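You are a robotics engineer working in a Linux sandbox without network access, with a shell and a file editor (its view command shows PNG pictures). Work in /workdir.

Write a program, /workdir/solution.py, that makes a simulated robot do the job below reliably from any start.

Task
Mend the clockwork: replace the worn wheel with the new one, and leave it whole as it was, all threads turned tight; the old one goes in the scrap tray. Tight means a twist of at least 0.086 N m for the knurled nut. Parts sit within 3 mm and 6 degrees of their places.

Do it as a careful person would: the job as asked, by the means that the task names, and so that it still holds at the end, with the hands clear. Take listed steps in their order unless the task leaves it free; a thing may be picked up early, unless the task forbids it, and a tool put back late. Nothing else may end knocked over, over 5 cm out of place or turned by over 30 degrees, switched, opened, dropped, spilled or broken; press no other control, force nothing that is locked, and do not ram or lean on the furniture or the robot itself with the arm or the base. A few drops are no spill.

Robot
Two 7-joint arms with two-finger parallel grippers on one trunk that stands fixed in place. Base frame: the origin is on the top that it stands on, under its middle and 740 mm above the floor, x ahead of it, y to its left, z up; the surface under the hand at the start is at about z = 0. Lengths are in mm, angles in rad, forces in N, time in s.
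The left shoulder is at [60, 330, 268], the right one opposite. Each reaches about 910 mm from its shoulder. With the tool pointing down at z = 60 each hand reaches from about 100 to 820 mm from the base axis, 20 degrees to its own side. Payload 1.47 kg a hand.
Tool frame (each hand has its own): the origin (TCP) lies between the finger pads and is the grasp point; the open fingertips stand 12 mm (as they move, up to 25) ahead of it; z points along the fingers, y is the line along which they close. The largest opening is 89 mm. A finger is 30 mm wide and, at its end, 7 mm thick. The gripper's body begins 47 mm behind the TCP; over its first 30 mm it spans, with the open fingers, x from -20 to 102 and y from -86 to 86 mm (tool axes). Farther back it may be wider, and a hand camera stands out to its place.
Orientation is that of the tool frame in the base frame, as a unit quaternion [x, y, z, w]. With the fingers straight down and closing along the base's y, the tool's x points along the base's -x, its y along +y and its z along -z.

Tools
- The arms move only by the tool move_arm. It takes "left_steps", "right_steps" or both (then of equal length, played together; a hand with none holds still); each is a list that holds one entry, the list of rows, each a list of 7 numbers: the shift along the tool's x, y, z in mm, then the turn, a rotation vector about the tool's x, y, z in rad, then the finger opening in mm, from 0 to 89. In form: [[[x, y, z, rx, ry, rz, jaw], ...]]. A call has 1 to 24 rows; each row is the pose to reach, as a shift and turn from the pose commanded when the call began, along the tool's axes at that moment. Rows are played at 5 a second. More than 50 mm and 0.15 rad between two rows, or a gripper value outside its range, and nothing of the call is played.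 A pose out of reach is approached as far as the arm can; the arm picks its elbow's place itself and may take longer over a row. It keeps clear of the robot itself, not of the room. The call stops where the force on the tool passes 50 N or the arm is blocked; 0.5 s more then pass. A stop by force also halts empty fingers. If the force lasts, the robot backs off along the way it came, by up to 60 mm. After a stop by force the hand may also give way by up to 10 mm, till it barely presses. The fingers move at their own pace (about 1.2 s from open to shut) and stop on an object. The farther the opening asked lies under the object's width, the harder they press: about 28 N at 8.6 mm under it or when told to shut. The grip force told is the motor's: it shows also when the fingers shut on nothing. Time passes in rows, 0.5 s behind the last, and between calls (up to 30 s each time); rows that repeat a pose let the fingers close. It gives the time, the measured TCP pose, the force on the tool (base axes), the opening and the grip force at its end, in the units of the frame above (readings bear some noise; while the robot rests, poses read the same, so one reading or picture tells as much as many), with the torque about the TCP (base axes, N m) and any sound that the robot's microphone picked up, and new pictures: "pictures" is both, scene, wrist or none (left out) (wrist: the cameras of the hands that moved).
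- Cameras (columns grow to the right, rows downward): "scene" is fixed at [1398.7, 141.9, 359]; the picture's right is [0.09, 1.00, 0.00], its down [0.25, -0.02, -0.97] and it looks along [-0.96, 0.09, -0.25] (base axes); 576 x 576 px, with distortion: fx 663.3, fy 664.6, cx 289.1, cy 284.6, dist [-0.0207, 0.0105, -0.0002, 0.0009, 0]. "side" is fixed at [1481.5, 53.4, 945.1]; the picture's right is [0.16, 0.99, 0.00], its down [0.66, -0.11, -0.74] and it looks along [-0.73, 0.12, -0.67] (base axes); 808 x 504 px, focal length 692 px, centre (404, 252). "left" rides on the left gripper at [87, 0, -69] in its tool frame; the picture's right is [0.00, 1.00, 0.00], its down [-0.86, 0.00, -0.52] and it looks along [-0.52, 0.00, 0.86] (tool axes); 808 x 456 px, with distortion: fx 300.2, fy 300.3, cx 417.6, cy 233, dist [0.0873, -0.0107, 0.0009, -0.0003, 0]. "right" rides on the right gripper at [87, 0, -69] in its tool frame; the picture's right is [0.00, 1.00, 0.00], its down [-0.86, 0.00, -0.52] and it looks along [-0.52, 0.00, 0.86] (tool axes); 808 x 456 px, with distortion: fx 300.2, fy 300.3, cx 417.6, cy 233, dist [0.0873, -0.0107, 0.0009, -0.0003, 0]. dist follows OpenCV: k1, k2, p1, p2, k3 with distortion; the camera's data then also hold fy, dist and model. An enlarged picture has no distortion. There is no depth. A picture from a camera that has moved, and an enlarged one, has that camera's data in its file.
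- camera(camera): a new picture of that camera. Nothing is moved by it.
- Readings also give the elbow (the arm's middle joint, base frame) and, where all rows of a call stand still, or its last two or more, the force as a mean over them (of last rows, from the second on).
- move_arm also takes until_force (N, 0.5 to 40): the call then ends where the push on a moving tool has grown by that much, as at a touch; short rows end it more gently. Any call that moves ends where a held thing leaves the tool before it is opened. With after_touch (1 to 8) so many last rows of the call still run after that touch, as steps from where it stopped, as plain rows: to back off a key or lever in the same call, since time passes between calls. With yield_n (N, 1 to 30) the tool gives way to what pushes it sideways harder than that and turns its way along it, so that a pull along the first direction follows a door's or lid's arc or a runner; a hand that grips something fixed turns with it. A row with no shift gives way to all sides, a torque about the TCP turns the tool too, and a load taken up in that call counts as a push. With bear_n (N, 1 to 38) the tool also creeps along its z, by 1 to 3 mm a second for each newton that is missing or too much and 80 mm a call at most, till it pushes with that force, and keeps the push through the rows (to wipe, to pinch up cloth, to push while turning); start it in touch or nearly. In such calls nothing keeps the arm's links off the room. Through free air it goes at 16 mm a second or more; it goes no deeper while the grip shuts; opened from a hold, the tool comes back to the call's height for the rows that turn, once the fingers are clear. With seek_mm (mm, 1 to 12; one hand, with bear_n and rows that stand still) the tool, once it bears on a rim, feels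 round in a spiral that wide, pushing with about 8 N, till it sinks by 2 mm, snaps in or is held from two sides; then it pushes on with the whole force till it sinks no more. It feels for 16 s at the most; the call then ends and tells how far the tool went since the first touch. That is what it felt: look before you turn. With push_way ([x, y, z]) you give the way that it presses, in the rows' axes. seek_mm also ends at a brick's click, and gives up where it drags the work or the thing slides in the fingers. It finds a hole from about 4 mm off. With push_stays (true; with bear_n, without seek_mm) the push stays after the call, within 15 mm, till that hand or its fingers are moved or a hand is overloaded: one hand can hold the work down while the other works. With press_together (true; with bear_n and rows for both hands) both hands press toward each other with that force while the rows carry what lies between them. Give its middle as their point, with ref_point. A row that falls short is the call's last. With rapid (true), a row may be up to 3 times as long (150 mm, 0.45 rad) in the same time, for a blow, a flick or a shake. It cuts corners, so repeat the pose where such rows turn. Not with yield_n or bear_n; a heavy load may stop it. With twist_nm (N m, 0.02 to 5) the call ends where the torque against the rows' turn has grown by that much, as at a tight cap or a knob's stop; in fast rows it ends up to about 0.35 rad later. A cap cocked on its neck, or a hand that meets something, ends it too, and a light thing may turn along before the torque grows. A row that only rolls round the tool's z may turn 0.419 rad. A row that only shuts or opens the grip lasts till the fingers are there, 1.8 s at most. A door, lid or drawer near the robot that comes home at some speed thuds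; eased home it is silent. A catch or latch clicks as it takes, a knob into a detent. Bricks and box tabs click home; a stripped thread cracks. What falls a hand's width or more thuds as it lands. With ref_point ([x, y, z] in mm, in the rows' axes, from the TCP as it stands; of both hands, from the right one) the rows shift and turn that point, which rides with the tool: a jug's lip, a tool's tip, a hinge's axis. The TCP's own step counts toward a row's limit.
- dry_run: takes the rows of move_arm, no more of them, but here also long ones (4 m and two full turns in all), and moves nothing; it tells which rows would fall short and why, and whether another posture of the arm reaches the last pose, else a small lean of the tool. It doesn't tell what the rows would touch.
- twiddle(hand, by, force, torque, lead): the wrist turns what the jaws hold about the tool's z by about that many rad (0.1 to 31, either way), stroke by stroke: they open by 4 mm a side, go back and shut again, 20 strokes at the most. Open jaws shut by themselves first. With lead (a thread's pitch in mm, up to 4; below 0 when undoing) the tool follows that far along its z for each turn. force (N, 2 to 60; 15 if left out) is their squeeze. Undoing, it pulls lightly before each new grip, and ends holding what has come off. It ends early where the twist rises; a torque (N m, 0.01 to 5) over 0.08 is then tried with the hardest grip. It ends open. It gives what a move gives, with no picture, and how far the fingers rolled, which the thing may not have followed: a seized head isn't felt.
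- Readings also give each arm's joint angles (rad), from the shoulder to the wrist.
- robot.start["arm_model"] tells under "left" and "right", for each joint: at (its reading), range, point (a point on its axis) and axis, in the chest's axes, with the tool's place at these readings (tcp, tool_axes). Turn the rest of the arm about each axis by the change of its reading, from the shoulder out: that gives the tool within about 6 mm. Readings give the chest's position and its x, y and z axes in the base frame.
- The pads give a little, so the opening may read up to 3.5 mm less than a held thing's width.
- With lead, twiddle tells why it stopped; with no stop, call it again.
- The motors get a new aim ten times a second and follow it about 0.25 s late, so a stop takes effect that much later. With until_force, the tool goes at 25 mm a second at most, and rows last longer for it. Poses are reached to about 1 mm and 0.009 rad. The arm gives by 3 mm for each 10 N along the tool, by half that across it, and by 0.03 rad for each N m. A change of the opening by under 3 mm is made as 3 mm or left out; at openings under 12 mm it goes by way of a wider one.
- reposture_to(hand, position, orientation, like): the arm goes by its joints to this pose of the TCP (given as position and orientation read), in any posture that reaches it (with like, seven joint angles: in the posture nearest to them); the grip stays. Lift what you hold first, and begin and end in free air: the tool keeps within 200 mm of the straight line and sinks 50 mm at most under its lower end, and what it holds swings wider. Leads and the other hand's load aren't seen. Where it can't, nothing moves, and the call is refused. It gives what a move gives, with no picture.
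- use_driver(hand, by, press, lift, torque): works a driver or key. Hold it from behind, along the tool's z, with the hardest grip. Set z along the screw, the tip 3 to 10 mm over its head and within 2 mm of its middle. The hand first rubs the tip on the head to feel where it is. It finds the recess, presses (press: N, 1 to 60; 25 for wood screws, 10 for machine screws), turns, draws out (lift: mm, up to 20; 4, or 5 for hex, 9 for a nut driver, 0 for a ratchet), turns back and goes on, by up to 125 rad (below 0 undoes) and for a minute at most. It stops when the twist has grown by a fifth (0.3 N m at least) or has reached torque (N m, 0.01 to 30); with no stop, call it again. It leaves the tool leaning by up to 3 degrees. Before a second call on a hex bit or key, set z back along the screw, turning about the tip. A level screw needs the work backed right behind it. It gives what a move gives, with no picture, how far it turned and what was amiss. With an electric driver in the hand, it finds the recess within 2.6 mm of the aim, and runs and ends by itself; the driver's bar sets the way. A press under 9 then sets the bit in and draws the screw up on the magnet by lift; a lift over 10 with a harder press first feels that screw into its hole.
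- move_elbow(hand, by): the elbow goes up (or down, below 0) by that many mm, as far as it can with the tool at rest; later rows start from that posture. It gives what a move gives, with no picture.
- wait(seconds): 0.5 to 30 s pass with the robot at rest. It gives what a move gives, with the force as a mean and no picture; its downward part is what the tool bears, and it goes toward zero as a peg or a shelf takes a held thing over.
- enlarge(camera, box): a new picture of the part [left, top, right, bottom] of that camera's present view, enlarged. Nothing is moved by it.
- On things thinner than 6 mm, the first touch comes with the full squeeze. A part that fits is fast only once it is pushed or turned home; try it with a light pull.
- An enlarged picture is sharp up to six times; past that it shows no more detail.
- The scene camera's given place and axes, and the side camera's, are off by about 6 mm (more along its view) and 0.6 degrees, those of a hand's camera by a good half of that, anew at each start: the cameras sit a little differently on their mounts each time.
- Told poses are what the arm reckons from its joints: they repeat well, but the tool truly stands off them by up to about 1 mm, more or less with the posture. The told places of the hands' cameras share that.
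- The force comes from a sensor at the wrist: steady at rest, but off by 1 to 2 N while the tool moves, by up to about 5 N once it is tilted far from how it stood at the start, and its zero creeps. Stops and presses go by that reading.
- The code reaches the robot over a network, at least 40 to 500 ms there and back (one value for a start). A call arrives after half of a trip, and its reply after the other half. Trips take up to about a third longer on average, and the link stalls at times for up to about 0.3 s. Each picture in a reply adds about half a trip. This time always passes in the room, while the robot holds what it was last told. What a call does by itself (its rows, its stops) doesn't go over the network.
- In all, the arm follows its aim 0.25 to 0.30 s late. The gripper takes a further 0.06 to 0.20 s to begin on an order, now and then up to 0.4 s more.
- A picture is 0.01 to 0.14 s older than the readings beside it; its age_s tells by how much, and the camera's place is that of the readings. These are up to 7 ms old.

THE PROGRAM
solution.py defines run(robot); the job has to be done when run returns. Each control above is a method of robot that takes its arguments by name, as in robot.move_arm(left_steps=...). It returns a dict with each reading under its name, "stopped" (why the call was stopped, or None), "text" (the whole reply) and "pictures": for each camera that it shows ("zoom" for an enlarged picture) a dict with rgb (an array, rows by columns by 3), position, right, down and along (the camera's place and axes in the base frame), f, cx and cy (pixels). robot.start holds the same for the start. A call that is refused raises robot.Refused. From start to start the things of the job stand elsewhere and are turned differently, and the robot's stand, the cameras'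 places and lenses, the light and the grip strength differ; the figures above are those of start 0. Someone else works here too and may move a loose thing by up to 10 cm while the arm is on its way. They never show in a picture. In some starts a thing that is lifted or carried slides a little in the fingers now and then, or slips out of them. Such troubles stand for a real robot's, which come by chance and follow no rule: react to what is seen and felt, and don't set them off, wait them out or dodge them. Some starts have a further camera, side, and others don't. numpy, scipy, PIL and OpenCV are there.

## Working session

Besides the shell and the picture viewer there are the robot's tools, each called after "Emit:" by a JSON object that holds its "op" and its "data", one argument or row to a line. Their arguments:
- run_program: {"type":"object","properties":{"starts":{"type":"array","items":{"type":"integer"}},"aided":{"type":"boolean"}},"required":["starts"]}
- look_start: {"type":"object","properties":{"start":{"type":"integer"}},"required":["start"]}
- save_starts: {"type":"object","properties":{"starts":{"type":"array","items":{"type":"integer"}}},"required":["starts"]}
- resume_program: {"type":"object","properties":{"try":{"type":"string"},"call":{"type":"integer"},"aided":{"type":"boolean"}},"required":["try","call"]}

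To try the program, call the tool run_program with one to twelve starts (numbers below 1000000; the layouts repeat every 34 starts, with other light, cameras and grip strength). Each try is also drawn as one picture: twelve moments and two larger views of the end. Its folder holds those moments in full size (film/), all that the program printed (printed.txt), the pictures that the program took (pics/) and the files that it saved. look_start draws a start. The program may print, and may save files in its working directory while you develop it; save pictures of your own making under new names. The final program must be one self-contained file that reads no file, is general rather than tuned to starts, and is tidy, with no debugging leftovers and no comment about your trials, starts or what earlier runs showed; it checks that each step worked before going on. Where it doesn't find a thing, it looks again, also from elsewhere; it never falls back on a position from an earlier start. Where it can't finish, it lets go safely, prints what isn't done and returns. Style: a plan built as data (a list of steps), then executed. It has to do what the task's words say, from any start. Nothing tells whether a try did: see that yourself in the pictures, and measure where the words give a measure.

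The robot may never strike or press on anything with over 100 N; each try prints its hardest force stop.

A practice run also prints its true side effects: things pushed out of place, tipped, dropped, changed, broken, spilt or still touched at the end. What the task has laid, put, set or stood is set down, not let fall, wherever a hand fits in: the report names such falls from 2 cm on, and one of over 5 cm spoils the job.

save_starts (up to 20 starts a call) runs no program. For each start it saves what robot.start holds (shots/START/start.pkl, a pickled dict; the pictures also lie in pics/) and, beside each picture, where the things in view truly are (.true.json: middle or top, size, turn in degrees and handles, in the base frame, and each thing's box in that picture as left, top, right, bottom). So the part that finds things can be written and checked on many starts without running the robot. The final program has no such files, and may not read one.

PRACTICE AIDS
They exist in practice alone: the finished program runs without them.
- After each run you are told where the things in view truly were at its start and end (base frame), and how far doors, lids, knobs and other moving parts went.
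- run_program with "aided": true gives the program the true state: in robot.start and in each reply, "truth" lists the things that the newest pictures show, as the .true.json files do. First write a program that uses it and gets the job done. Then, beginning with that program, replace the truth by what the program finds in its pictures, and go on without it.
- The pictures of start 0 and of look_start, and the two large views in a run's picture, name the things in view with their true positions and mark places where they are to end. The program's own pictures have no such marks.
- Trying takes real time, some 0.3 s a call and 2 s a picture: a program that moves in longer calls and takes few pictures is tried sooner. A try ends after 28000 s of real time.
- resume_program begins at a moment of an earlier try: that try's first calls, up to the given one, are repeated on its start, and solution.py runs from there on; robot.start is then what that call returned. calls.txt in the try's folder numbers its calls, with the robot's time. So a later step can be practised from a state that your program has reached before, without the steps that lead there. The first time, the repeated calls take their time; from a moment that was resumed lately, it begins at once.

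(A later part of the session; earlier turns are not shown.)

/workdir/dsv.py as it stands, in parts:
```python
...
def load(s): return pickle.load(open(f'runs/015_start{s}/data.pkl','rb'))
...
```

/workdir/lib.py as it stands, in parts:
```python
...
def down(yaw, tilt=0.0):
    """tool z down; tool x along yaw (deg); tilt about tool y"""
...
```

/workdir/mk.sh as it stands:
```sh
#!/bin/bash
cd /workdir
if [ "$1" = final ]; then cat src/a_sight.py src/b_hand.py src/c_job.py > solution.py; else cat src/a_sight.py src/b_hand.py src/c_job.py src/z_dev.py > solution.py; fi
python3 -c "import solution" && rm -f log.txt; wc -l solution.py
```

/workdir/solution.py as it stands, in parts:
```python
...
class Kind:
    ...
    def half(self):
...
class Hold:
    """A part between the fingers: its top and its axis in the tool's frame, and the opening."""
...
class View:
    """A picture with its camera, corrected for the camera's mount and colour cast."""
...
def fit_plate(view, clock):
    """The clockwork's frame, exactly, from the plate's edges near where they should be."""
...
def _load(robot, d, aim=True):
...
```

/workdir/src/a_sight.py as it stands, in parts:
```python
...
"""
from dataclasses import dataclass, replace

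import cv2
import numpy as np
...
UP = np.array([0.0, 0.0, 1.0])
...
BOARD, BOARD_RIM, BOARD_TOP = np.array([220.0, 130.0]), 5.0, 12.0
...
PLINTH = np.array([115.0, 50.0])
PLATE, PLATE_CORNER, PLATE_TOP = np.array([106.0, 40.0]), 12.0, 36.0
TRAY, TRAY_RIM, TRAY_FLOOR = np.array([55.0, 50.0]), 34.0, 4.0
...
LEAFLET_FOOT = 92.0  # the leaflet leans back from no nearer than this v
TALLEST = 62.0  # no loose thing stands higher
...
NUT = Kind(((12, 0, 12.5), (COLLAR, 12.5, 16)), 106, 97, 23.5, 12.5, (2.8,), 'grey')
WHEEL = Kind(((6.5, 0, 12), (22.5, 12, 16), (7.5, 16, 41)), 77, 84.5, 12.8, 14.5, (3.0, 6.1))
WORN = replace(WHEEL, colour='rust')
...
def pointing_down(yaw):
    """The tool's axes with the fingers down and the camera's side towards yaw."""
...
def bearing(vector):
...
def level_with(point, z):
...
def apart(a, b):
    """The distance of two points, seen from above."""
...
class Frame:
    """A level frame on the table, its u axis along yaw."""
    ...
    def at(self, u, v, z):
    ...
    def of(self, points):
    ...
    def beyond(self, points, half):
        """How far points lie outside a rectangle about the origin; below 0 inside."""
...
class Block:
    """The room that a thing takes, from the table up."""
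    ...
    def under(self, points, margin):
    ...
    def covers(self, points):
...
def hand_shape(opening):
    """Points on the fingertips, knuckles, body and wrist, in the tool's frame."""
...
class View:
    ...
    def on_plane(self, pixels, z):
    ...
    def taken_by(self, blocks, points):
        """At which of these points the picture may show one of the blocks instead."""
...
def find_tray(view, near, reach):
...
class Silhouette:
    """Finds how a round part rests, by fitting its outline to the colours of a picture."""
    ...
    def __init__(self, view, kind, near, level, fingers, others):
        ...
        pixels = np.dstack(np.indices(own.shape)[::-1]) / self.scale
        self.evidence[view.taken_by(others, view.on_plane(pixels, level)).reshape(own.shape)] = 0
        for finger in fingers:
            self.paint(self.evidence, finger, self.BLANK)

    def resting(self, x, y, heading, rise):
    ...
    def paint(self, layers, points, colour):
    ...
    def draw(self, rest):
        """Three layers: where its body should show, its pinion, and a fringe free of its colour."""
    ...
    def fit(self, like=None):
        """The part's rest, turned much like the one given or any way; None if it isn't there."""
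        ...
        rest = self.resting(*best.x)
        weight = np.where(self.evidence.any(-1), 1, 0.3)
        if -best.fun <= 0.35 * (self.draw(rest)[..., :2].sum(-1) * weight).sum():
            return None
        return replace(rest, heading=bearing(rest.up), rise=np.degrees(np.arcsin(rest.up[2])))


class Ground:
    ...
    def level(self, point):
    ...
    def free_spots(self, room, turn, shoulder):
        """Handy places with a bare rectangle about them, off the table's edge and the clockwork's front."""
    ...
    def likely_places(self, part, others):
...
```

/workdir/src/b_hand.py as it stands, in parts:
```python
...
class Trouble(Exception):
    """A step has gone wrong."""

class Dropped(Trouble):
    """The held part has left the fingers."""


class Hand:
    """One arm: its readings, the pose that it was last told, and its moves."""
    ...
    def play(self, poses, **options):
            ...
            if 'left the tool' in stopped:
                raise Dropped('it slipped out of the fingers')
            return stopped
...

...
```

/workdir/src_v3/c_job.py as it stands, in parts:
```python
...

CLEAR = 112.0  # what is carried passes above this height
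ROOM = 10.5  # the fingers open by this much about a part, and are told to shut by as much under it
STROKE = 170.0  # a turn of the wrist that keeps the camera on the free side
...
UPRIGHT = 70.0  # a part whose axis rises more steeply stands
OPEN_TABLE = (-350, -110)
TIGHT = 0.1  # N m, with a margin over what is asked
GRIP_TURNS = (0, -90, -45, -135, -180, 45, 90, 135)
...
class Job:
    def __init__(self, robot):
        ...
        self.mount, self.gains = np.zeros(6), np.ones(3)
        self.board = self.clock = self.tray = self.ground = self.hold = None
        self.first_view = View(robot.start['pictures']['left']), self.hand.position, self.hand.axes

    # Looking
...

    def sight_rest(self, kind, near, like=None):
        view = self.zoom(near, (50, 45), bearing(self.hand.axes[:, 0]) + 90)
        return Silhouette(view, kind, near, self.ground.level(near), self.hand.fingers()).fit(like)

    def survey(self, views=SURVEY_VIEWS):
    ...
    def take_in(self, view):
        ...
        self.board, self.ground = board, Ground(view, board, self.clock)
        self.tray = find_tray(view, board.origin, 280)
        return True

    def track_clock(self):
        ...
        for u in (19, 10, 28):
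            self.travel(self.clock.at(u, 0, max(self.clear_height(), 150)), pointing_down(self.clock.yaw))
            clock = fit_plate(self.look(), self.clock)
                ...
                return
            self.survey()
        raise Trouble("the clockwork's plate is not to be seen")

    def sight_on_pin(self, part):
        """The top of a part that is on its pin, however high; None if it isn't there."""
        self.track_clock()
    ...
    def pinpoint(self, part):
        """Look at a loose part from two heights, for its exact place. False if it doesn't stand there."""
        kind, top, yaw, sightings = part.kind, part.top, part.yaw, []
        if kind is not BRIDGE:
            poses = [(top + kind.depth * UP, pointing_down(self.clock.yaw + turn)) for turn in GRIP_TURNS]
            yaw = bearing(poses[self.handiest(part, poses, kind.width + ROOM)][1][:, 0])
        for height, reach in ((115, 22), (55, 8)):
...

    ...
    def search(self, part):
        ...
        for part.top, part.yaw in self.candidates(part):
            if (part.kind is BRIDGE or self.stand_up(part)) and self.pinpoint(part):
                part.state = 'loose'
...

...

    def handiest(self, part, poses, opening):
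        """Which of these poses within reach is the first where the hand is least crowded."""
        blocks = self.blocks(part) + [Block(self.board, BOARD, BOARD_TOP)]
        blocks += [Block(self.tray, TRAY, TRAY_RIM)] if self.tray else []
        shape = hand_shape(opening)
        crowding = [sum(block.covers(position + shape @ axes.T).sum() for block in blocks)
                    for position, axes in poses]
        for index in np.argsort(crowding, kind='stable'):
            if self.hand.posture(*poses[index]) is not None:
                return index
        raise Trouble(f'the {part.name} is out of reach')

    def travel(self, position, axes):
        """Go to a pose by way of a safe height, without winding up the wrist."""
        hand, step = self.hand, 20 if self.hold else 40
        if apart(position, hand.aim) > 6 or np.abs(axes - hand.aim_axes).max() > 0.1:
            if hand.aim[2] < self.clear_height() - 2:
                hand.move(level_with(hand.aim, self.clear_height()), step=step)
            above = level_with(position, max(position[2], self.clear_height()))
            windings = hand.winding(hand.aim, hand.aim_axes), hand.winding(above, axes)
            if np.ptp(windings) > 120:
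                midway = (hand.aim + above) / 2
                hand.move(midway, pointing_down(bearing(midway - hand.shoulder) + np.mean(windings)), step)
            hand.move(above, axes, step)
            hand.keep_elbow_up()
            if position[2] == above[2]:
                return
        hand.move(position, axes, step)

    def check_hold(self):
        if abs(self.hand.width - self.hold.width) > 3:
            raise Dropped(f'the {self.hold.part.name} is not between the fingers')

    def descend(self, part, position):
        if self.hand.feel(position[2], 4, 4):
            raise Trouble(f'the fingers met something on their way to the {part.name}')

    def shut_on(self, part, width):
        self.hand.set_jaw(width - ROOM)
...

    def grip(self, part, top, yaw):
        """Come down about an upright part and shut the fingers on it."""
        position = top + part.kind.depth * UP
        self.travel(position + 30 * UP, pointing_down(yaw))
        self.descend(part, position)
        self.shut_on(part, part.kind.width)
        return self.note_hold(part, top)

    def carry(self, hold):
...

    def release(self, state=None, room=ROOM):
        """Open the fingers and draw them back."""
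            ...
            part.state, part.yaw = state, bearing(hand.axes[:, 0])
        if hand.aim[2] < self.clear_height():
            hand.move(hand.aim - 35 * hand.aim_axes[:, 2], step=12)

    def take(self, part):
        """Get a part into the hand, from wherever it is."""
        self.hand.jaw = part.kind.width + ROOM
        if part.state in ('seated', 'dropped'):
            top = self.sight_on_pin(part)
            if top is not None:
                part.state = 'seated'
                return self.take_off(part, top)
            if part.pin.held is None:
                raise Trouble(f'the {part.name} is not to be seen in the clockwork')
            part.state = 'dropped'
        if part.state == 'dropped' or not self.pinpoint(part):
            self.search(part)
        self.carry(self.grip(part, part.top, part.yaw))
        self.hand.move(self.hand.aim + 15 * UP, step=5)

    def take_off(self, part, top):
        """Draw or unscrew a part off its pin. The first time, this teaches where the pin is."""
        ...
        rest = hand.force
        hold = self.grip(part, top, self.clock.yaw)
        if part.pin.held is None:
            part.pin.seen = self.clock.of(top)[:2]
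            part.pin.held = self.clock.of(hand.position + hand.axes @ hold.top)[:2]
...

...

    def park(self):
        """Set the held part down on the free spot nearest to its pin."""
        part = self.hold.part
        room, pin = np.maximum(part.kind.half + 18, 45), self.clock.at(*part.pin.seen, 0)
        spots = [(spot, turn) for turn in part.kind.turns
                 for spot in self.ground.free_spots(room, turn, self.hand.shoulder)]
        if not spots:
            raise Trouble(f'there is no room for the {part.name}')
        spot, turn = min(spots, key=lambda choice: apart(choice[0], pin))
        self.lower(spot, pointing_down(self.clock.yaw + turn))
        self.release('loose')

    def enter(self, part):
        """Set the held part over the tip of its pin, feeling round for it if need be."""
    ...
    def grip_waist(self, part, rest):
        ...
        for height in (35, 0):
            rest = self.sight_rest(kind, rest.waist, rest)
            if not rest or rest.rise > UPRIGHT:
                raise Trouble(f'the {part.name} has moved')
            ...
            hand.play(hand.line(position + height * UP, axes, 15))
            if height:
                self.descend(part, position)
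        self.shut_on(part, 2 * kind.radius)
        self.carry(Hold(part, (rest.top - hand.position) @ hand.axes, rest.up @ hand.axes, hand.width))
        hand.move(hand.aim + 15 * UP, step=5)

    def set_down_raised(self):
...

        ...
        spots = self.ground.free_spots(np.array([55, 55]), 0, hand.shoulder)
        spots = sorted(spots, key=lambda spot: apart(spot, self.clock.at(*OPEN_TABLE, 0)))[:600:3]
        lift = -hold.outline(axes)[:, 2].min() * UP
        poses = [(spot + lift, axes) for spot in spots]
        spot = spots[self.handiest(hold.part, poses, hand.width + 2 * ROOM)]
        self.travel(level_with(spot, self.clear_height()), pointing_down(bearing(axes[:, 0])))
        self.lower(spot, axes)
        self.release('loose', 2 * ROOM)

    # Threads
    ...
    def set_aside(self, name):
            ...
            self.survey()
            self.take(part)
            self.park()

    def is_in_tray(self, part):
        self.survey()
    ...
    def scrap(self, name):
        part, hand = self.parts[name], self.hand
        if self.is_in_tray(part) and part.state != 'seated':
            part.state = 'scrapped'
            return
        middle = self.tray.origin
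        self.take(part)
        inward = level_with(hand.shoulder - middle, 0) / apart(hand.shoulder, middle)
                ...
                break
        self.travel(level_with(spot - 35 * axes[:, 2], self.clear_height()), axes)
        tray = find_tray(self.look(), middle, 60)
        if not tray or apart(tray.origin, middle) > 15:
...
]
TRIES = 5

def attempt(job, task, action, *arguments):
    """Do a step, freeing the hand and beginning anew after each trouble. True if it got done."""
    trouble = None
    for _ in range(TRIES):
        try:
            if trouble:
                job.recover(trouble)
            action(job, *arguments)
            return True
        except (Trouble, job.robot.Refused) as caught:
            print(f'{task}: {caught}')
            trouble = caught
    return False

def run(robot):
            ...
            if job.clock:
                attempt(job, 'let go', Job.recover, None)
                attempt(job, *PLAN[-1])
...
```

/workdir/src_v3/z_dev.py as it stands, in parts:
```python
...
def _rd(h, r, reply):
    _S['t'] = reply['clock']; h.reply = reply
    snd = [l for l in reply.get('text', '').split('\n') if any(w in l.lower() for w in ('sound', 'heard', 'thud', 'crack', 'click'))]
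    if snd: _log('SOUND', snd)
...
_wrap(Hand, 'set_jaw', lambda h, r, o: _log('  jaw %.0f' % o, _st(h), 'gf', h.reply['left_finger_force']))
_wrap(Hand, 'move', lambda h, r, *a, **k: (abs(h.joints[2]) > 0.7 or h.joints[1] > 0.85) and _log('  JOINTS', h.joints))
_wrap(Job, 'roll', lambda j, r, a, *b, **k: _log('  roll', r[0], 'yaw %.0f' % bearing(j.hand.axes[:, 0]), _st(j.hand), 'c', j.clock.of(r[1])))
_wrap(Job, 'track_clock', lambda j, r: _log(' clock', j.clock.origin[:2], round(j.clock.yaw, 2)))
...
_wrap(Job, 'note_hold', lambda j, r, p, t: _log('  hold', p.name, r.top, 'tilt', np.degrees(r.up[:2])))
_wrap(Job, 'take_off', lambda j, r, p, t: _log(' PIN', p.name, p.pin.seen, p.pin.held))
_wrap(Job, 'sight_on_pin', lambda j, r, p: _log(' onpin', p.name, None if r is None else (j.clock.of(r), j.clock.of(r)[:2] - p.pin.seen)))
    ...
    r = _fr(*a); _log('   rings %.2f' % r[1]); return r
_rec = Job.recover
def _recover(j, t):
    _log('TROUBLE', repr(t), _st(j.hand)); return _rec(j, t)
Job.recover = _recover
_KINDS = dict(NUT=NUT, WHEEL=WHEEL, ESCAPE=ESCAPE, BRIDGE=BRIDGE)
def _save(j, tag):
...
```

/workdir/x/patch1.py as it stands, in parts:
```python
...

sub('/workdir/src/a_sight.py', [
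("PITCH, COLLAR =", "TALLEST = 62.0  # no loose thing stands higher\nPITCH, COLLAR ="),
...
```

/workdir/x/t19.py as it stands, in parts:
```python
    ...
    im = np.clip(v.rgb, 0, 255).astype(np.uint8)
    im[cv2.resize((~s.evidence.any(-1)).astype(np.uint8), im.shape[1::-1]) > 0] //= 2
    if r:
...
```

View /workdir/v/a.png

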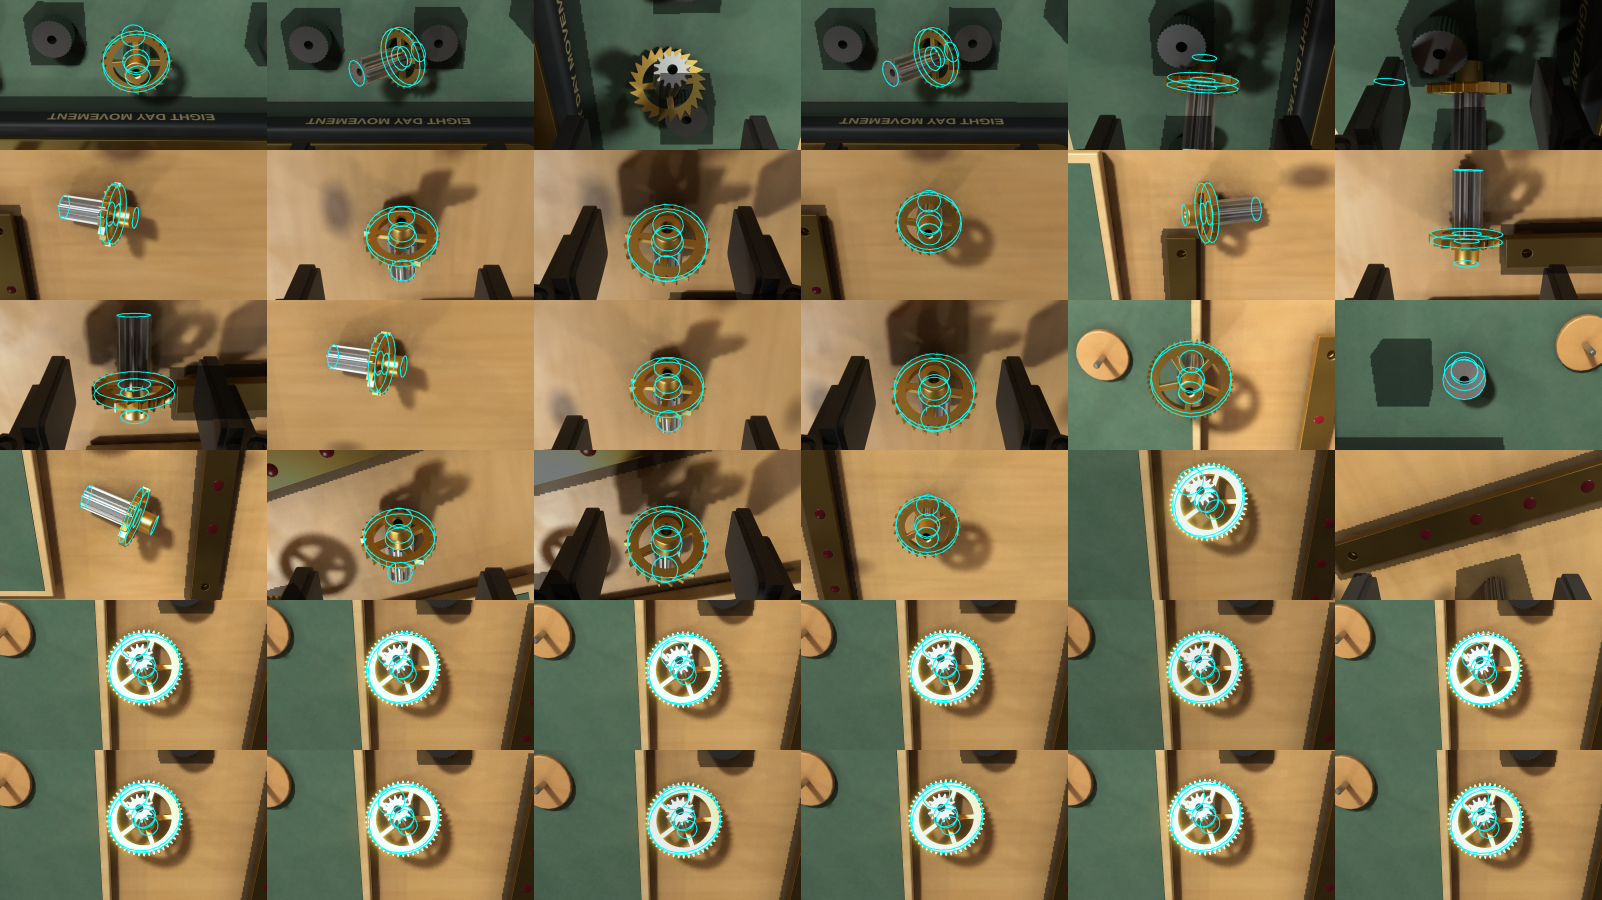

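```bash
cd /workdir && cat > x/sub.py <<'EOF'
def sub(path, pairs):
    s = open('/workdir/src/' + path).read()
    for a, b in pairs:
        assert s.count(a) == 1, (path, s.count(a), a)
        s = s.replace(a, b)
    open('/workdir/src/' + path, 'w').write(s)
def method(path, name, new):
    """replace one method (4-space indent) by new text"""
    import re
    s = open('/workdir/src/' + path).read()
    m = re.search(r'^    def %s\(.*?(?=^    def |^    # [A-Z]|^\S|^    @)' % name, s, re.S | re.M)
    assert m, name
    tail = '\n\n' if s[m.end()] != ' ' else '\n'
    s = s[:m.start()] + (new.strip('\n') + '\n' + tail if new else '') + s[m.end():]
    open('/workdir/src/' + path, 'w').write(s)
EOF
cat > x/patch2.py <<'EOF'
exec(open('/workdir/x/sub.py').read())
sub('a_sight.py', [
("""        self.evidence[view.taken_by(others, view.on_plane(pixels, level)).reshape(own.shape)] = 0
        for finger in fingers:
            self.paint(self.evidence, finger, self.BLANK)
""", """        shared = view.taken_by(others, view.on_plane(pixels, level)).reshape(own.shape)
        self.trust = np.where(shared, 0.3, 1).astype(np.float32)
        for finger in fingers:
            self.paint(self.trust, finger, 0)
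        self.evidence *= self.trust[..., None]
"""),
("""        weight = np.where(self.evidence.any(-1), 1, 0.3)
        if -best.fun <= 0.35 * (self.draw(rest)[..., :2].sum(-1) * weight).sum():
""", """        if -best.fun <= (self.draw(rest)[..., :2].sum(-1) * (0.15 + 0.2 * self.trust)).sum():
"""),
])
C = 'c_job.py'
sub(C, [
("CLEAR = 112.0  # what is carried passes above this height\n",
 "CLEAR = 142.0  # the empty hand passes over everything with its TCP this high\n"
 "BERTH, HEADROOM = 20.0, 14.0  # what a load keeps from other things, sideways and upwards\n"),
("OPEN_TABLE = (-350, -110)\n", "OPEN_TABLE = (-350, -110)  # left of the board, where the hand has room to tilt\n"),
("        self.board = self.clock = self.tray = self.ground = self.hold = None\n",
 "        self.board = self.clock = self.tray = self.ground = self.hold = None\n        self.strays = []\n"),
("""        return Silhouette(view, kind, near, self.ground.level(near), self.hand.fingers()).fit(like)
""", """        level = self.ground.level(near)
        return Silhouette(view, part.kind, near, level, self.hand.fingers(), self.blocks(part)).fit(like)
"""),
("def sight_rest(self, kind, near, like=None):", "def sight_rest(self, part, near, like=None):"),
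("""        self.tray = find_tray(view, board.origin, 280)
""", """        self.tray = find_tray(view, board.origin, 280)
        self.strays = self.ground.strays(self.blocks() + self.tray_blocks())
"""),
("self.travel(self.clock.at(u, 0, max(self.clear_height(), 150)), pointing_down(self.clock.yaw))",
 "self.travel(self.clock.at(u, 0, 150), pointing_down(self.clock.yaw))"),
("        if hand.aim[2] < self.clear_height():\n", "        if hand.aim[2] < CLEAR:\n"),
("TRIES = 5", "TRIES = 10"),
("attempt(job, 'let go', Job.recover, None)", "attempt(job, 'let go', Job.let_go)"),
])
method(C, 'clear_height', '')
method(C, 'blocks', '''
    def blocks(self, but=None):
        """The room taken by the clockwork, the leaflet and the parts, but for one."""
        clock = self.clock
        blocks = [Block(clock, PLINTH, PLATE_TOP), Block(clock, (75, 28), WHEEL.entry)]
        for top in (60, 120, 190, 260):
            middle = clock.at(0, LEAFLET_FOOT + (top - 60) / 3 + 100, 0)
            blocks.append(Block(Frame(middle, clock.yaw), (310, 100), top))
        for part in self.parts.values():
            pin = Frame(clock.at(*part.pin.seen, 0), clock.yaw)
            if part.kind is NUT:
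                blocks.append(Block(pin, (8, 8), NUT.entry))
            if part is not but and part.state == 'seated':
                blocks.append(Block(pin, part.kind.half, part.kind.seat))
            if part is not but and part.state == 'loose' and part.top is not None:
                blocks.append(Block(Frame(part.top, part.yaw), part.kind.half, part.top[2]))
        return blocks

    def tray_blocks(self):
        return [Block(self.tray, TRAY, TRAY_RIM)] if self.tray else []

    def obstacles(self, part):
        """All that the hand has to keep off while it deals with this part."""
        strays = [stray for stray in self.strays if not stray.under(part.top, 0)]
        return self.blocks(part) + self.tray_blocks() + strays + [Block(self.board, BOARD, BOARD_TOP)]
''')
method(C, 'handiest', '''
    def handiest(self, part, poses, opening):
        """Which of these poses within reach is the first where the hand is least crowded."""
        obstacles, shape = self.obstacles(part), hand_shape(opening)
        crowding = [sum(block.covers(position + shape @ axes.T).sum() for block in obstacles)
                    for position, axes in poses]
        for index in np.argsort(crowding, kind='stable'):
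            if self.hand.posture(*poses[index]) is not None:
                return index
        raise Trouble(f'there is no room or reach for the {part.name}')

    def route(self, goal):
        """The corners of a short way for the load that runs as little as it can over the clockwork."""
        clock, span = self.clock, PLINTH + self.hold.part.kind.radius
        start, goal = level_with(self.hand.aim, 0), level_with(goal, 0)
        side, front = span + BERTH + 2
        lane = [clock.at(np.clip(clock.of(end)[0], -side, side), -front, 0) for end in (start, goal)]

        def cost(corners):
            over = (clock.beyond(np.linspace(corners[:-1], corners[1:], 30), span) < 0).mean(0)
            return np.linalg.norm(np.diff(corners, axis=0), axis=1) @ (1 + 4 * over)

        return min((np.array([start, *via, goal]) for via in ([], lane[:1], lane[1:], lane)), key=cost)

    def low_way(self, goal, axes):
        """Rows that keep the load just over what it passes, so that a fall would be a short one."""
        hand, hold = self.hand, self.hold
        rows = hand.sweep(self.route(goal), axes, 15)
        obstacles, shape, heights = self.obstacles(hold.part), hand_shape(hold.width), []
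        for point, turned, _ in rows:
            points = point + np.vstack([shape @ turned.T, hold.outline(turned)])
            below = np.max([block.top * block.under(points, BERTH) for block in obstacles], axis=0)
            heights.append((below + HEADROOM - points[:, 2]).max())
        heights[0], heights[-1] = max(heights[0], hand.aim[2]), max(heights[-1], goal[2])
        ramps = 25 * np.abs(np.subtract.outer(range(len(rows)), range(len(rows))))
        return [(level_with(point, z), turned, jaw)
                for (point, turned, jaw), z in zip(rows, (heights - ramps).max(1))]
''')
method(C, 'travel', '''
    def travel(self, position, axes):
        """Go to a pose: with an empty hand high over everything, with a load as low as is safe."""
        hand, step = self.hand, 20 if self.hold else 40
        if apart(position, hand.aim) > 6 or np.abs(axes - hand.aim_axes).max() > 0.1:
            ends = [level_with(end, max(end[2], CLEAR)) for end in (hand.aim, position)]
            way = self.low_way(position, axes) if self.hold else hand.sweep(ends, axes, step)
            hand.follow(hand.line(way[0][0], hand.aim_axes, step) + way)
            hand.keep_elbow_up()
            if way[-1][0][2] == position[2]:
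                return
        hand.move(position, axes, step)
''')
method(C, 'descend', '''
    def descend(self, part, position, slack=1.5):
        hand = self.hand
        if hand.feel(position[2], 4, 4):
            if hand.position[2] > position[2] + slack:
                raise Trouble(f'the fingers met something on their way to the {part.name}')
            hand.nudge(UP)
''')
method(C, 'take', '''
    def take(self, part):
        """Get a part into the hand, off its pin or off the table."""
        self.hand.jaw = part.kind.width + ROOM
        if part.state == 'seated':
            top = self.sight_on_pin(part)
            if top is not None:
                part.top = top
                return self.take_off(part)
            if part.pin.held is None:
                raise Trouble(f'the {part.name} is not to be seen in the clockwork')
        elif self.pinpoint(part):
            self.carry(self.grip(part, part.yaw))
            return self.hand.move(self.hand.aim + HEADROOM * UP, step=5)
        part.state = 'lost'
        raise Trouble(f'the {part.name} does not stand where it stood')
''')
sub(C, [
("    def grip(self, part, top, yaw):", "    def grip(self, part, yaw):"),
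("        position = top + part.kind.depth * UP\n", "        position = part.top + part.kind.depth * UP\n"),
("        return self.note_hold(part, top)\n", "        return self.note_hold(part, part.top)\n"),
("    def take_off(self, part, top):", "    def take_off(self, part):"),
("hold = self.grip(part, top, self.clock.yaw)", "hold = self.grip(part, self.clock.yaw)"),
("part.pin.seen = self.clock.of(top)[:2]", "part.pin.seen = self.clock.of(part.top)[:2]"),
("            rest = self.sight_rest(kind, rest.waist, rest)\n", "            rest = self.sight_rest(part, rest.waist, rest)\n"),
("""            if height:
                self.descend(part, position)
""", """            if height:
                self.descend(part, position, 6)
"""),
])
method(C, 'lower', '''
    def resting_place(self, spot, axes):
        """Where the TCP is when the held part rests on this spot."""
        outline = self.hold.outline(axes)
        return spot - level_with(outline.mean(0), outline[:, 2].min())

    def lower(self, spot, axes):
        """Lower the held part till it rests on this spot."""
        hand, hold, goal = self.hand, self.hold, self.resting_place(spot, axes)
        self.travel(goal + 20 * UP, axes)
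        self.check_hold()
        hand.feel(goal[2] - 5, 1.2, 3)
        early = hand.position[2] - goal[2]
        if early > 12 or early > 3 and np.linalg.norm(self.shift_in_hand()) < early / 2:
            self.strays.append(Block(Frame(spot), (40, 40), TALLEST))
            raise Trouble(f'something is in the way of the {hold.part.name}')
        hold.part.top = level_with(hand.position + axes @ hold.top, spot[2] + hold.part.kind.height)

    def pick_spot(self, choices):
        """The first of these (spot, axes) that leaves the hand room to set its load down."""
        choices = choices[:450:3]
        poses = [(self.resting_place(spot, axes), axes) for spot, axes in choices]
        return choices[self.handiest(self.hold.part, poses, self.hold.width + 2 * ROOM)]
''')
method(C, 'park', '''
    def park(self):
        """Set the held part down on a free spot near its pin."""
        part = self.hold.part
        room, pin = np.maximum(part.kind.half + 18, 40), self.clock.at(*part.pin.seen, 0)
        spots = [(spot, turn) for turn in part.kind.turns
                 for spot in self.ground.free_spots(room, turn, self.hand.shoulder)]
        spots.sort(key=lambda choice: apart(choice[0], pin) + abs(choice[1]))
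        self.lower(*self.pick_spot([(spot, pointing_down(self.clock.yaw + turn)) for spot, turn in spots]))
        self.release('loose')
''')
method(C, 'stand_up', '''
    def look_round(self, part):
        """How a part rests, as seen from one side after another. None if it isn't there."""
        self.hand.jaw = 2 * (part.kind.radius + ROOM)
        for turn in islice(self.sides, 3):
            position, axes = level_with(part.top, 150), pointing_down(self.clock.yaw + turn)
            if self.hand.posture(position, axes) is not None:
                self.travel(position, axes)
                rest = self.sight_rest(part, part.top)
                if rest:
                    return rest
        return None

    def stand_up(self, part):
        """Turn a round part upright, a grip at a time. False if it isn't there."""
        for _ in range(5):
            rest = self.look_round(part)
            if not rest:
                return False
            part.top = rest.top
            if rest.rise > UPRIGHT:
                part.top = level_with(rest.waist, self.ground.level(rest.waist) + part.kind.height)
                self.hand.jaw = part.kind.width + ROOM
                return True
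            self.grip_waist(part, rest)
            self.set_down_raised()
        return False
''')
sub(C, [
("""        spots = sorted(spots, key=lambda spot: apart(spot, self.clock.at(*OPEN_TABLE, 0)))[:600:3]
        lift = -hold.outline(axes)[:, 2].min() * UP
        poses = [(spot + lift, axes) for spot in spots]
        spot = spots[self.handiest(hold.part, poses, hand.width + 2 * ROOM)]
        self.travel(level_with(spot, self.clear_height()), pointing_down(bearing(axes[:, 0])))
        self.lower(spot, axes)
        self.release('loose', 2 * ROOM)
""", """        spots.sort(key=lambda spot: apart(spot, self.clock.at(*OPEN_TABLE, 0)))
        spot, _ = self.pick_spot([(spot, axes) for spot in spots])
        upright = pointing_down(bearing(axes[:, 0]))
        self.travel(self.resting_place(spot, upright) + 20 * UP, upright)
        self.lower(spot, axes)
        self.release('lost', 2 * ROOM)
"""),
("        hand.move(hand.aim + 15 * UP, step=5)\n", "        hand.move(hand.aim + HEADROOM * UP, step=5)\n"),
("        self.strays = []\n", "        self.strays, self.sides = [], cycle((-90, 0, -180))\n"),
("""        part, hand = self.parts[name], self.hand
        if self.is_in_tray(part) and part.state != 'seated':
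            part.state = 'scrapped'
            return
        middle = self.tray.origin
""", """        part, hand = self.parts[name], self.hand
        if part.state == 'scrapped':
            return
        middle = self.survey_tray().origin
"""),
("        self.travel(level_with(spot - 35 * axes[:, 2], self.clear_height()), axes)\n",
 "        self.travel(self.resting_place(spot, axes) + 45 * UP, axes)\n"),
("""        self.release('loose')
        if not self.is_in_tray(part):
""", """        self.release('lost')
        if not self.is_in_tray(part):
"""),
("""        self.take(part)
        self.track_clock()
        rest = self.enter(part)
""", """        self.survey()
        self.track_clock()
        self.take(part)
        rest = self.enter(part)
"""),
("            if trouble:\n                job.recover(trouble)\n", "            if again:\n                job.recover()\n"),
("""    trouble = None
    for _ in range(TRIES):
""", """    for again in range(TRIES):
"""),
("""        except (Trouble, job.robot.Refused) as caught:
            print(f'{task}: {caught}')
            trouble = caught
""", """        except (Trouble, job.robot.Refused) as trouble:
            print(f'{task}: {trouble}')
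            if isinstance(trouble, Dropped) and job.hold:
                job.hold.part.state, job.hold = 'lost', None
"""),
])
method(C, 'is_in_tray', '''
    def survey_tray(self):
        for view in SURVEY_VIEWS:
            self.survey([view])
            if self.tray:
                return self.tray
        raise Trouble('the scrap tray is not to be found')

    def is_in_tray(self, part):
        tray = self.survey_tray()
        return any(tray.beyond(top, TRAY) < 0 for top, _ in self.ground.likely_places(part, self.blocks(part)))
''')
method(C, 'recover', '''
    def let_go(self):
        """Set down what the hand holds, and draw the fingers back."""
        if self.hold:
            self.check_hold()
            self.park()
        else:
            self.release()

    def recover(self):
        """Free the hand after a step has gone wrong, and find out what has become of a lost part."""
        self.let_go()
        for part in self.parts.values():
            if part.state != 'lost':
                continue
            if part.kind is WORN and self.is_in_tray(part):
                part.state = 'scrapped'
            elif self.sight_on_pin(part) is not None:
                part.state = 'seated'
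            else:
                self.search(part)
''')
sub('a_sight.py', [("from dataclasses import dataclass, replace\n", "from dataclasses import dataclass, replace\nfrom itertools import cycle, islice\n")])
EOF
python3 x/patch2.py && sed -i 's/~s.evidence.any(-1)/s.trust<1/' x/t19.py && python3 x/t19.py | head -7 && sed -n '/^def attempt/,$p' src/c_job.py
```

```text
029_start210/pics/212_zoom.png escape wheel  (([  -3.93, -104.09,   46.72]), 86, 82) -> (array([  -3.72, -103.95,   46.77]), 76, 80) 0.7
029_start211/pics/214_zoom.png escape wheel  (([  -8.93, -100.25,   27.01]), -180, -42) -> (array([  -9.63, -100.24,   27.12]), 179, -42) 0.7
029_start211/pics/217_zoom.png escape wheel  (([ -8.76, -46.99,  30.59]), -180, -7) -> None 0.5
029_start211/pics/234_zoom.png escape wheel  (([  -8.92, -100.64,   27.16]), -179, -42) -> (array([  -8.95, -100.11,   26.89]), 179, -43) 0.7
029_start211/pics/237_zoom.png escape wheel  (([ -9.3 , -99.92,  26.91]), -185, -43) -> (array([ -9.81, -99.53,  27.18]), 176, -41) 0.6
029_start211/pics/240_zoom.png escape wheel  (([  -7.35, -100.3 ,   26.91]), -186, -50) -> (array([  11.85, -142.59,   44.3 ]), -6, 56) 0.6
029_start211/pics/256_zoom.png escape wheel  (([-342.79, -137.62,   18.2 ]), -182, 16) -> (array([-342.91, -136.89,   18.17]), 178, 17) 0.7
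def attempt(job, task, action, *arguments):
    """Do a step, freeing the hand and beginning anew after each trouble. True if it got done."""
    for again in range(TRIES):
        try:
            if again:
                job.recover()
            action(job, *arguments)
            return True
        except (Trouble, job.robot.Refused) as trouble:
            print(f'{task}: {trouble}')
            if isinstance(trouble, Dropped) and job.hold:
                job.hold.part.state, job.hold = 'lost', None
    return False


def run(robot):
    job = Job(robot)
    for index, step in enumerate(PLAN):
        if not attempt(job, *step):
            print('Not done:', '; '.join(task for task, *_ in PLAN[index:]))
            if job.clock:
                attempt(job, 'let go', Job.let_go)
                attempt(job, *PLAN[-1])
            return
    print('The clockwork is mended.')
```

```bash
cd /workdir && cat > x/patch3.py <<'EOF'
exec(open('/workdir/x/sub.py').read())
C = 'c_job.py'
sub(C, [
("""            if isinstance(trouble, Dropped) and job.hold:
                job.hold.part.state, job.hold = 'lost', None
""", ""),
("""        level = self.ground.level(near)
        return Silhouette(view, part.kind, near, level, self.hand.fingers(), self.blocks(part)).fit(like)
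""", """        large = [block for block in self.blocks(part) if max(block.half) > NUT.radius]
        return Silhouette(view, part.kind, near, self.ground.level(near), self.hand.fingers(), large).fit(like)
"""),
])
method(C, 'check_hold', '''
    def still_holds(self):
        return self.hold and abs(self.hand.width - self.hold.width) <= 3

    def check_hold(self):
        if not self.still_holds():
            raise Trouble(f'the {self.hold.part.name} is not between the fingers')
''')
method(C, 'let_go', '''
    def let_go(self):
        """Set down what the hand holds, and draw the fingers back."""
        if self.still_holds():
            self.park()
        else:
            self.release('lost')
''')
sub(C, [("def release(self, state=None, room=ROOM):", "def release(self, state, room=ROOM):")])
sub('b_hand.py', [('''class Dropped(Trouble):
    """The held part has left the fingers."""


''', ''), ("raise Dropped(", "raise Trouble(")])
sub('z_dev.py', [
("""_rec = Job.recover
def _recover(j, t):
    _log('TROUBLE', repr(t), _st(j.hand)); return _rec(j, t)
Job.recover = _recover
""", """_print = print
def print(*a, **k):
    _print(*a, **k)
    if not k: _log('TROUBLE' if ':' in a[0] else 'SAID', *a, _st(_S['hand']))
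def _plate(j, r):
    if j.clock.beyond(j.hand.aim, PLINTH) < 0:
        c = fit_plate(j.look(), j.clock); _log('  platecheck', j.hold.part.name, c and (j.clock.of(c.origin)[:2], round(c.yaw - j.clock.yaw, 2)))
_wrap(Job, 'shift_in_hand', _plate)
_wrap(Job, 'low_way', lambda j, r, g, a: _log('  way', j.hold.part.name, ' '.join('%d,%d,%d' % (*j.clock.of(p)[:2], p[2] + j.hold.outline(x)[:, 2].min()) for p, x, _ in r[::2] + r[-1:])))
_wrap(Job, 'take_in', lambda j, r, v: _log('  strays', r, [(j.clock.of(b.frame.origin)[:2].round(), b.half.round()) for b in j.strays]))
_wrap(Hand, 'follow', lambda h, r, *a, **k: (abs(h.joints[2]) > 0.9 or h.joints[1] > 0.85) and _log('  JOINTS', h.joints))
_ft = find_tray
def find_tray(v, near, reach):
    r = _ft(v, near, reach)
    if reach < 100: _log('  traycheck', r and (r.origin - near)[:2])
    return r
"""),
("_wrap(Hand, 'move', lambda h, r, *a, **k: (abs(h.joints[2]) > 0.7 or h.joints[1] > 0.85) and _log('  JOINTS', h.joints))\n", ""),
("    _S['t'] = reply['clock']; h.reply = reply\n", "    _S['t'] = reply['clock']; h.reply = reply; _S['hand'] = h\n"),
("_wrap(Job, 'take_off', lambda j, r, p, t:", "_wrap(Job, 'take_off', lambda j, r, p:"),
])
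EOF
python3 x/patch3.py && ./mk.sh && grep -n "clear_height\|Dropped\|dropped\|winding\|hidden_by" src/*.py; sed -n '/    def scrap/,/    def withdraw/p' src/c_job.py; python3 -m pyflakes solution.py 2>/dev/null | head
```

```text
1550 solution.py
    def scrap(self, name):
        part, hand = self.parts[name], self.hand
        if part.state == 'scrapped':
            return
        middle = self.survey_tray().origin
        self.take(part)
        inward = level_with(hand.shoulder - middle, 0) / apart(hand.shoulder, middle)
        spot = level_with(middle + 10 * inward, self.ground.level(middle) + TRAY_FLOOR)
        for lean in (0, 10, 15, 20, 25, 30):
            axes = turn_about(np.cross(UP, inward), lean) @ pointing_down(self.clock.yaw - 45)
            joints = hand.posture(spot + 20 * UP - 35 * axes[:, 2], axes)
            if joints is not None and joints[1] < 0.85:
                break
        self.travel(self.resting_place(spot, axes) + 45 * UP, axes)
        tray = find_tray(self.look(), middle, 60)
        if not tray or apart(tray.origin, middle) > 15:
            raise Trouble('the scrap tray has moved')
        self.lower(spot, axes)
        self.release('lost')
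        if not self.is_in_tray(part):
            raise Trouble(f'the {name} is not in the scrap tray')
        part.state = 'scrapped'

    def put_on(self, name):
        """Set a part over its pin and down on its seat; screw it tight if it is a nut."""
        part = self.parts[name]
        self.survey()
        self.track_clock()
        self.take(part)
        rest = self.enter(part)
        if part.kind is NUT:
            self.screw_down(part)
        else:
            self.slide_home(part, rest)
        self.release('seated')
        top = self.sight_on_pin(part)
        if top is None or top[2] > part.kind.seat + 1:
            raise Trouble(f'the {name} is not down on its seat')

    def withdraw(self):
```

```bash
cd /workdir && cat > x/patch4.py <<'EOF'
exec(open('/workdir/x/sub.py').read())
C = 'c_job.py'
sub(C, [
('''off its pin or off the table."""
        self.hand.jaw = part.kind.width + ROOM
''', '''off its pin or off the table."""
'''),
("""                self.hand.jaw = part.kind.width + ROOM
                return True
""", """                return True
"""),
("""        self.track_clock()
        seat = """, """        self.hand.jaw = part.kind.width + ROOM
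        self.track_clock()
        seat = """),
("""        kind, top, yaw, sightings = part.kind, part.top, part.yaw, []
""", """        kind, top, yaw, sightings = part.kind, part.top, part.yaw, []
        self.hand.jaw = kind.width + ROOM
"""),
("poses, kind.width + ROOM)][1][:, 0])", "poses, self.hand.jaw)][1][:, 0])"),
])
EOF
python3 x/patch4.py && ./mk.sh && ls shots | head -3 && cat > x/t20.py <<'EOF'
# offline check of the low ways with a mock robot that goes where it is told
import pickle, sys, os, glob, json, time, numpy as np
os.chdir('/tmp')
src = open('/workdir/solution.py').read(); exec(src, globals())
from PIL import Image
def pic(path):
    d = json.load(open(path[:-4] + '.json')); d = {k: (np.array(v) if isinstance(v, list) else v) for k, v in d.items()}
    d['rgb'] = np.array(Image.open(path).convert('RGB')); return d
class Mock:
    class Refused(Exception): pass
    def __init__(s):
        s.start = pickle.load(open(sorted(glob.glob('/workdir/shots/*/start.pkl'))[0], 'rb'))
        s.p = np.array(s.start['left_position']); s.R = Rotation.from_quat(s.start['left_orientation']).as_matrix(); s.rows = 0
    def move_arm(s, left_steps, **o):
        rows = np.array(left_steps[0]); s.rows += len(rows)
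        prev = np.zeros(7)
        for r in rows:
            assert np.linalg.norm(r[:3] - prev[:3]) <= 50 and np.linalg.norm(r[3:6] - prev[3:6]) <= 0.15, (r, prev)
            prev = r
        s.p = s.p + s.R @ rows[-1, :3]; s.R = s.R @ Rotation.from_rotvec(rows[-1, 3:6]).as_matrix()
        return dict(s.start, left_position=s.p, left_orientation=Rotation.from_matrix(s.R).as_quat(), stopped=None, left_width=s.w, text='')
    def move_elbow(s, **k): return dict(s.start, left_position=s.p, left_orientation=Rotation.from_matrix(s.R).as_quat(), stopped=None, left_width=s.w, text='')
for run in sys.argv[1:]:
    run = '/workdir/runs/' + run; d = pickle.load(open(run + '/state_3.pkl', 'rb')); m = Mock(); m.w = 20
    j = _load(m, d, aim=False)
    p = [p for p in sorted(glob.glob(run + '/pics/*_left.png')) if pic(p)['position'][2] > 380][1]
    t = time.time(); j.take_in(View(pic(p), j.mount, j.gains)); _log('cpu', time.time() - t)
    def hold(name, top, yaw):
        part = j.parts[name]; part.top = top; k = part.kind; j.hold = None
        j.travel(top + k.depth * UP, pointing_down(yaw)); m.w = j.hand.width = k.width; j.hand.jaw = k.width - ROOM
        j.carry(Hold(part, np.array([0, 0, k.depth]), -UP, k.width)); return part
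    for name in ('near nut', 'far nut', 'bridge', 'escape wheel'):
        part = j.parts[name]; hold(name, j.clock.at(*part.pin.seen, part.kind.entry + 4 + part.kind.height), j.clock.yaw)
        t = time.time(); j.park(); _log('cpu', time.time() - t)
        u, v = j.ground.clock.of(j.ground.low.points)[..., 0], 0
        j.ground.cluttered[Frame(part.top, part.yaw).beyond(j.ground.low.points, part.kind.half) < 3] = 1
    j.parts['worn wheel'].state = 'scrapped'
    for name in ('new wheel', 'escape wheel', 'bridge', 'far nut', 'near nut'):
        part = j.parts[name]; k = part.kind; hold(name, part.top, part.yaw)
        j.travel(j.clock.at(*part.pin.seen, k.entry + k.height + k.depth + 12), pointing_down(j.clock.yaw)); part.state = 'seated'
EOF
python3 x/t20.py 029_start208 029_start220 029_start211 029_start215 && grep -E "way|strays|cpu" /tmp/log.txt | sed 's/array//g; s/  */ /g' | cut -c8-260
```

```text
1550 solution.py
0
1
10
strays True [(([-155., -121.]), ([17., 16.]))]
cpu 0.730424165725708
way near nut -91,0,111 -91,-29,111 -92,-59,95 -92,-88,55 -96,-118,26 -97,-133,32
cpu 0.20302796363830566
way far nut 91,0,111 121,-2,111 151,-5,75 166,-7,50
cpu 0.19939517974853516
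way bridge 0,0,111 0,-29,111 0,-58,94 -6,-82,54 -35,-81,76 -65,-81,76 -94,-82,76 -124,-81,76 -153,-79,76 -180,-68,72 -207,-57,50 -234,-45,50 -262,-34,26 -289,-23,26 -316,-12,26 -343,-1,26 -343,-1,26
cpu 0.19627642631530762
way escape wheel 54,0,98 53,-29,98 54,-59,73 54,-88,26 52,-118,26 52,-133,32
cpu 0.19425678253173828
way new wheel -192,-121,76 -163,-117,76 -133,-114,76 -103,-110,51 -74,-106,42 -44,-103,26 -15,-99,26 14,-95,74 24,-74,50 23,-44,98 24,-14,98 23,0,98
way escape wheel 51,-132,26 53,-103,26 54,-73,50 53,-44,98 53,-14,98 54,0,98
way bridge -344,0,26 -316,-12,26 -289,-23,26 -262,-34,26 -234,-45,50 -207,-57,50 -180,-68,72 -153,-79,76 -124,-81,76 -94,-81,76 -65,-82,76 -35,-81,76 -6,-81,54 0,-58,94 0,-29,111 0,0,111 0,0,111
way far nut 165,-7,50 136,-4,100 106,-1,111 91,0,111
way near nut -97,-133,26 -94,-103,35 -92,-74,70 -91,-44,107 -91,-14,111 -91,0,111
strays True [(([-161., -122.]), ([24., 23.]))]
cpu 0.763237714767456
way near nut -92,0,111 -120,0,111 -148,0,82 -176,0,35 -204,0,35 -232,0,26 -260,-1,20 -260,-1,20
cpu 0.20215964317321777
way far nut 92,0,111 121,-2,111 151,-5,75 166,-7,50
cpu 0.2078099250793457
way bridge 0,0,111 0,-29,111 0,-58,94 -6,-81,67 -35,-79,76 -65,-76,76 -94,-74,76 -123,-72,76 -153,-69,76 -182,-67,76 -211,-65,76 -241,-63,76 -270,-60,51 -299,-58,26 -329,-56,26 -344,-55,20
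cpu 0.13106536865234375
way escape wheel 54,0,98 54,-29,98 54,-58,73 54,-88,48 80,-83,48 108,-76,50 137,-68,50 166,-61,32 166,-61,32
cpu 0.14079737663269043
way new wheel -96,-94,51 -67,-94,26 -39,-94,26 -10,-94,48 18,-94,48 23,-71,50 23,-43,98 23,-14,98 23,0,98
way escape wheel 166,-61,26 137,-68,50 108,-76,50 80,-83,48 54,-88,48 54,-58,73 54,-29,98 54,0,98 54,0,98
way bridge -343,-55,14 -314,-57,26 -285,-59,26 -255,-61,76 -226,-64,76 -197,-66,76 -167,-68,76 -138,-71,76 -109,-73,76 -79,-75,76 -50,-78,76 -21,-80,54 0,-73,69 0,-44,98 0,-14,111 0,0,111
way far nut 165,-7,50 136,-4,100 106,-1,111 92,0,111
way near nut -260,-1,14 -232,0,26 -204,0,35 -175,0,35 -148,0,82 -120,0,111 -92,0,111 -92,0,111
strays True [(([-490., 77.]), ([52., 30.])), (([-161., -122.]), ([23., 23.])), (([-206., -179.]), ([12., 12.]))]
cpu 0.7777829170227051
way near nut -92,0,111 -91,-28,111 -92,-57,95 -90,-85,70 -69,-104,67 -48,-123,63 -38,-132,38
cpu 0.22289323806762695
way far nut 92,0,111 121,-2,111 151,-5,75 165,-6,50
cpu 0.21529722213745117
way bridge 0,0,111 0,-29,111 0,-58,94 -6,-82,54 -35,-82,76 -64,-82,76 -94,-82,76 -123,-83,76 -153,-83,76 -182,-83,76 -211,-83,76 -241,-84,76 -270,-84,76 -299,-84,51 -329,-84,26 -344,-84,26
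cpu 0.14388751983642578
way escape wheel 53,0,98 54,-29,98 53,-59,73 54,-88,26 52,-118,26 51,-132,32
cpu 0.10888528823852539
way new wheel -105,-144,51 -77,-133,26 -50,-123,42 -23,-112,42 3,-102,49 24,-87,74 23,-58,73 23,-29,98 23,0,98 23,0,98
way escape wheel 51,-132,26 53,-103,26 54,-73,50 53,-44,98 53,-14,98 53,0,98
way bridge -344,-84,26 -314,-84,26 -285,-84,76 -255,-84,76 -226,-83,76 -197,-83,76 -167,-83,76 -138,-83,76 -108,-82,76 -79,-82,76 -50,-82,76 -20,-82,54 0,-73,69 0,-44,98 0,-14,111 0,0,111
way far nut 165,-6,50 136,-4,100 106,-1,111 92,0,111
way near nut -38,-132,26 -59,-113,35 -80,-94,45 -92,-71,95 -92,-42,107 -92,-14,111 -92,0,111
strays True [(([-206., -179.]), ([12., 12.]))]
cpu 0.7622709274291992
way near nut -92,0,111 -91,-27,111 -91,-55,98 -91,-83,70 -80,-108,63 -67,-133,32 -67,-133,32
cpu 0.21094393730163574
way far nut 92,0,111 92,-27,111 92,-55,98 92,-83,70 67,-96,48 42,-108,35 17,-120,26 -7,-133,32 -7,-133,32
cpu 0.21077179908752441
way bridge 0,0,111 0,-29,111 0,-58,94 -6,-82,67 -35,-82,67 -65,-82,67 -94,-81,67 -124,-82,67 -153,-79,67 -180,-68,67 -207,-57,50 -234,-45,50 -262,-34,26 -289,-23,26 -316,-12,26 -343,-1,20 -343,-1,20
cpu 0.18395686149597168
way escape wheel 54,0,98 54,-29,98 54,-59,73 54,-89,26 24,-90,26 -5,-90,26 -35,-90,26 -65,-90,26 -95,-90,67 -125,-90,67 -155,-90,67 -156,-60,42 -157,-30,26 -157,-1,32 -157,-1,32
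cpu 0.22453045845031738
way new wheel -132,-116,26 -103,-112,42 -73,-108,42 -44,-104,42 -14,-100,42 14,-95,42 24,-74,50 23,-44,98 23,-14,98 24,0,98
way escape wheel -158,-1,26 -157,-30,26 -156,-60,26 -155,-90,26 -125,-90,26 -95,-90,26 -65,-90,26 -35,-90,26 -5,-90,26 24,-90,26 54,-89,26 54,-59,73 54,-29,98 54,0,98 54,0,98
way bridge -343,-1,14 -316,-12,26 -289,-23,26 -262,-34,26 -234,-45,50 -207,-57,50 -180,-68,50 -153,-79,50 -124,-82,46 -94,-82,54 -65,-82,54 -35,-82,54 -6,-81,54 0,-58,94 0,-29,111 0,0,111 0,0,111
way far nut -8,-133,26 17,-120,26 42,-108,35 67,-96,48 91,-83,70 91,-55,98 92,-27,111 92,0,111 92,0,111
way near nut -67,-133,26 -80,-108,35 -91,-83,70 -91,-55,98 -91,-27,111 -92,0,111 -92,0,111
```

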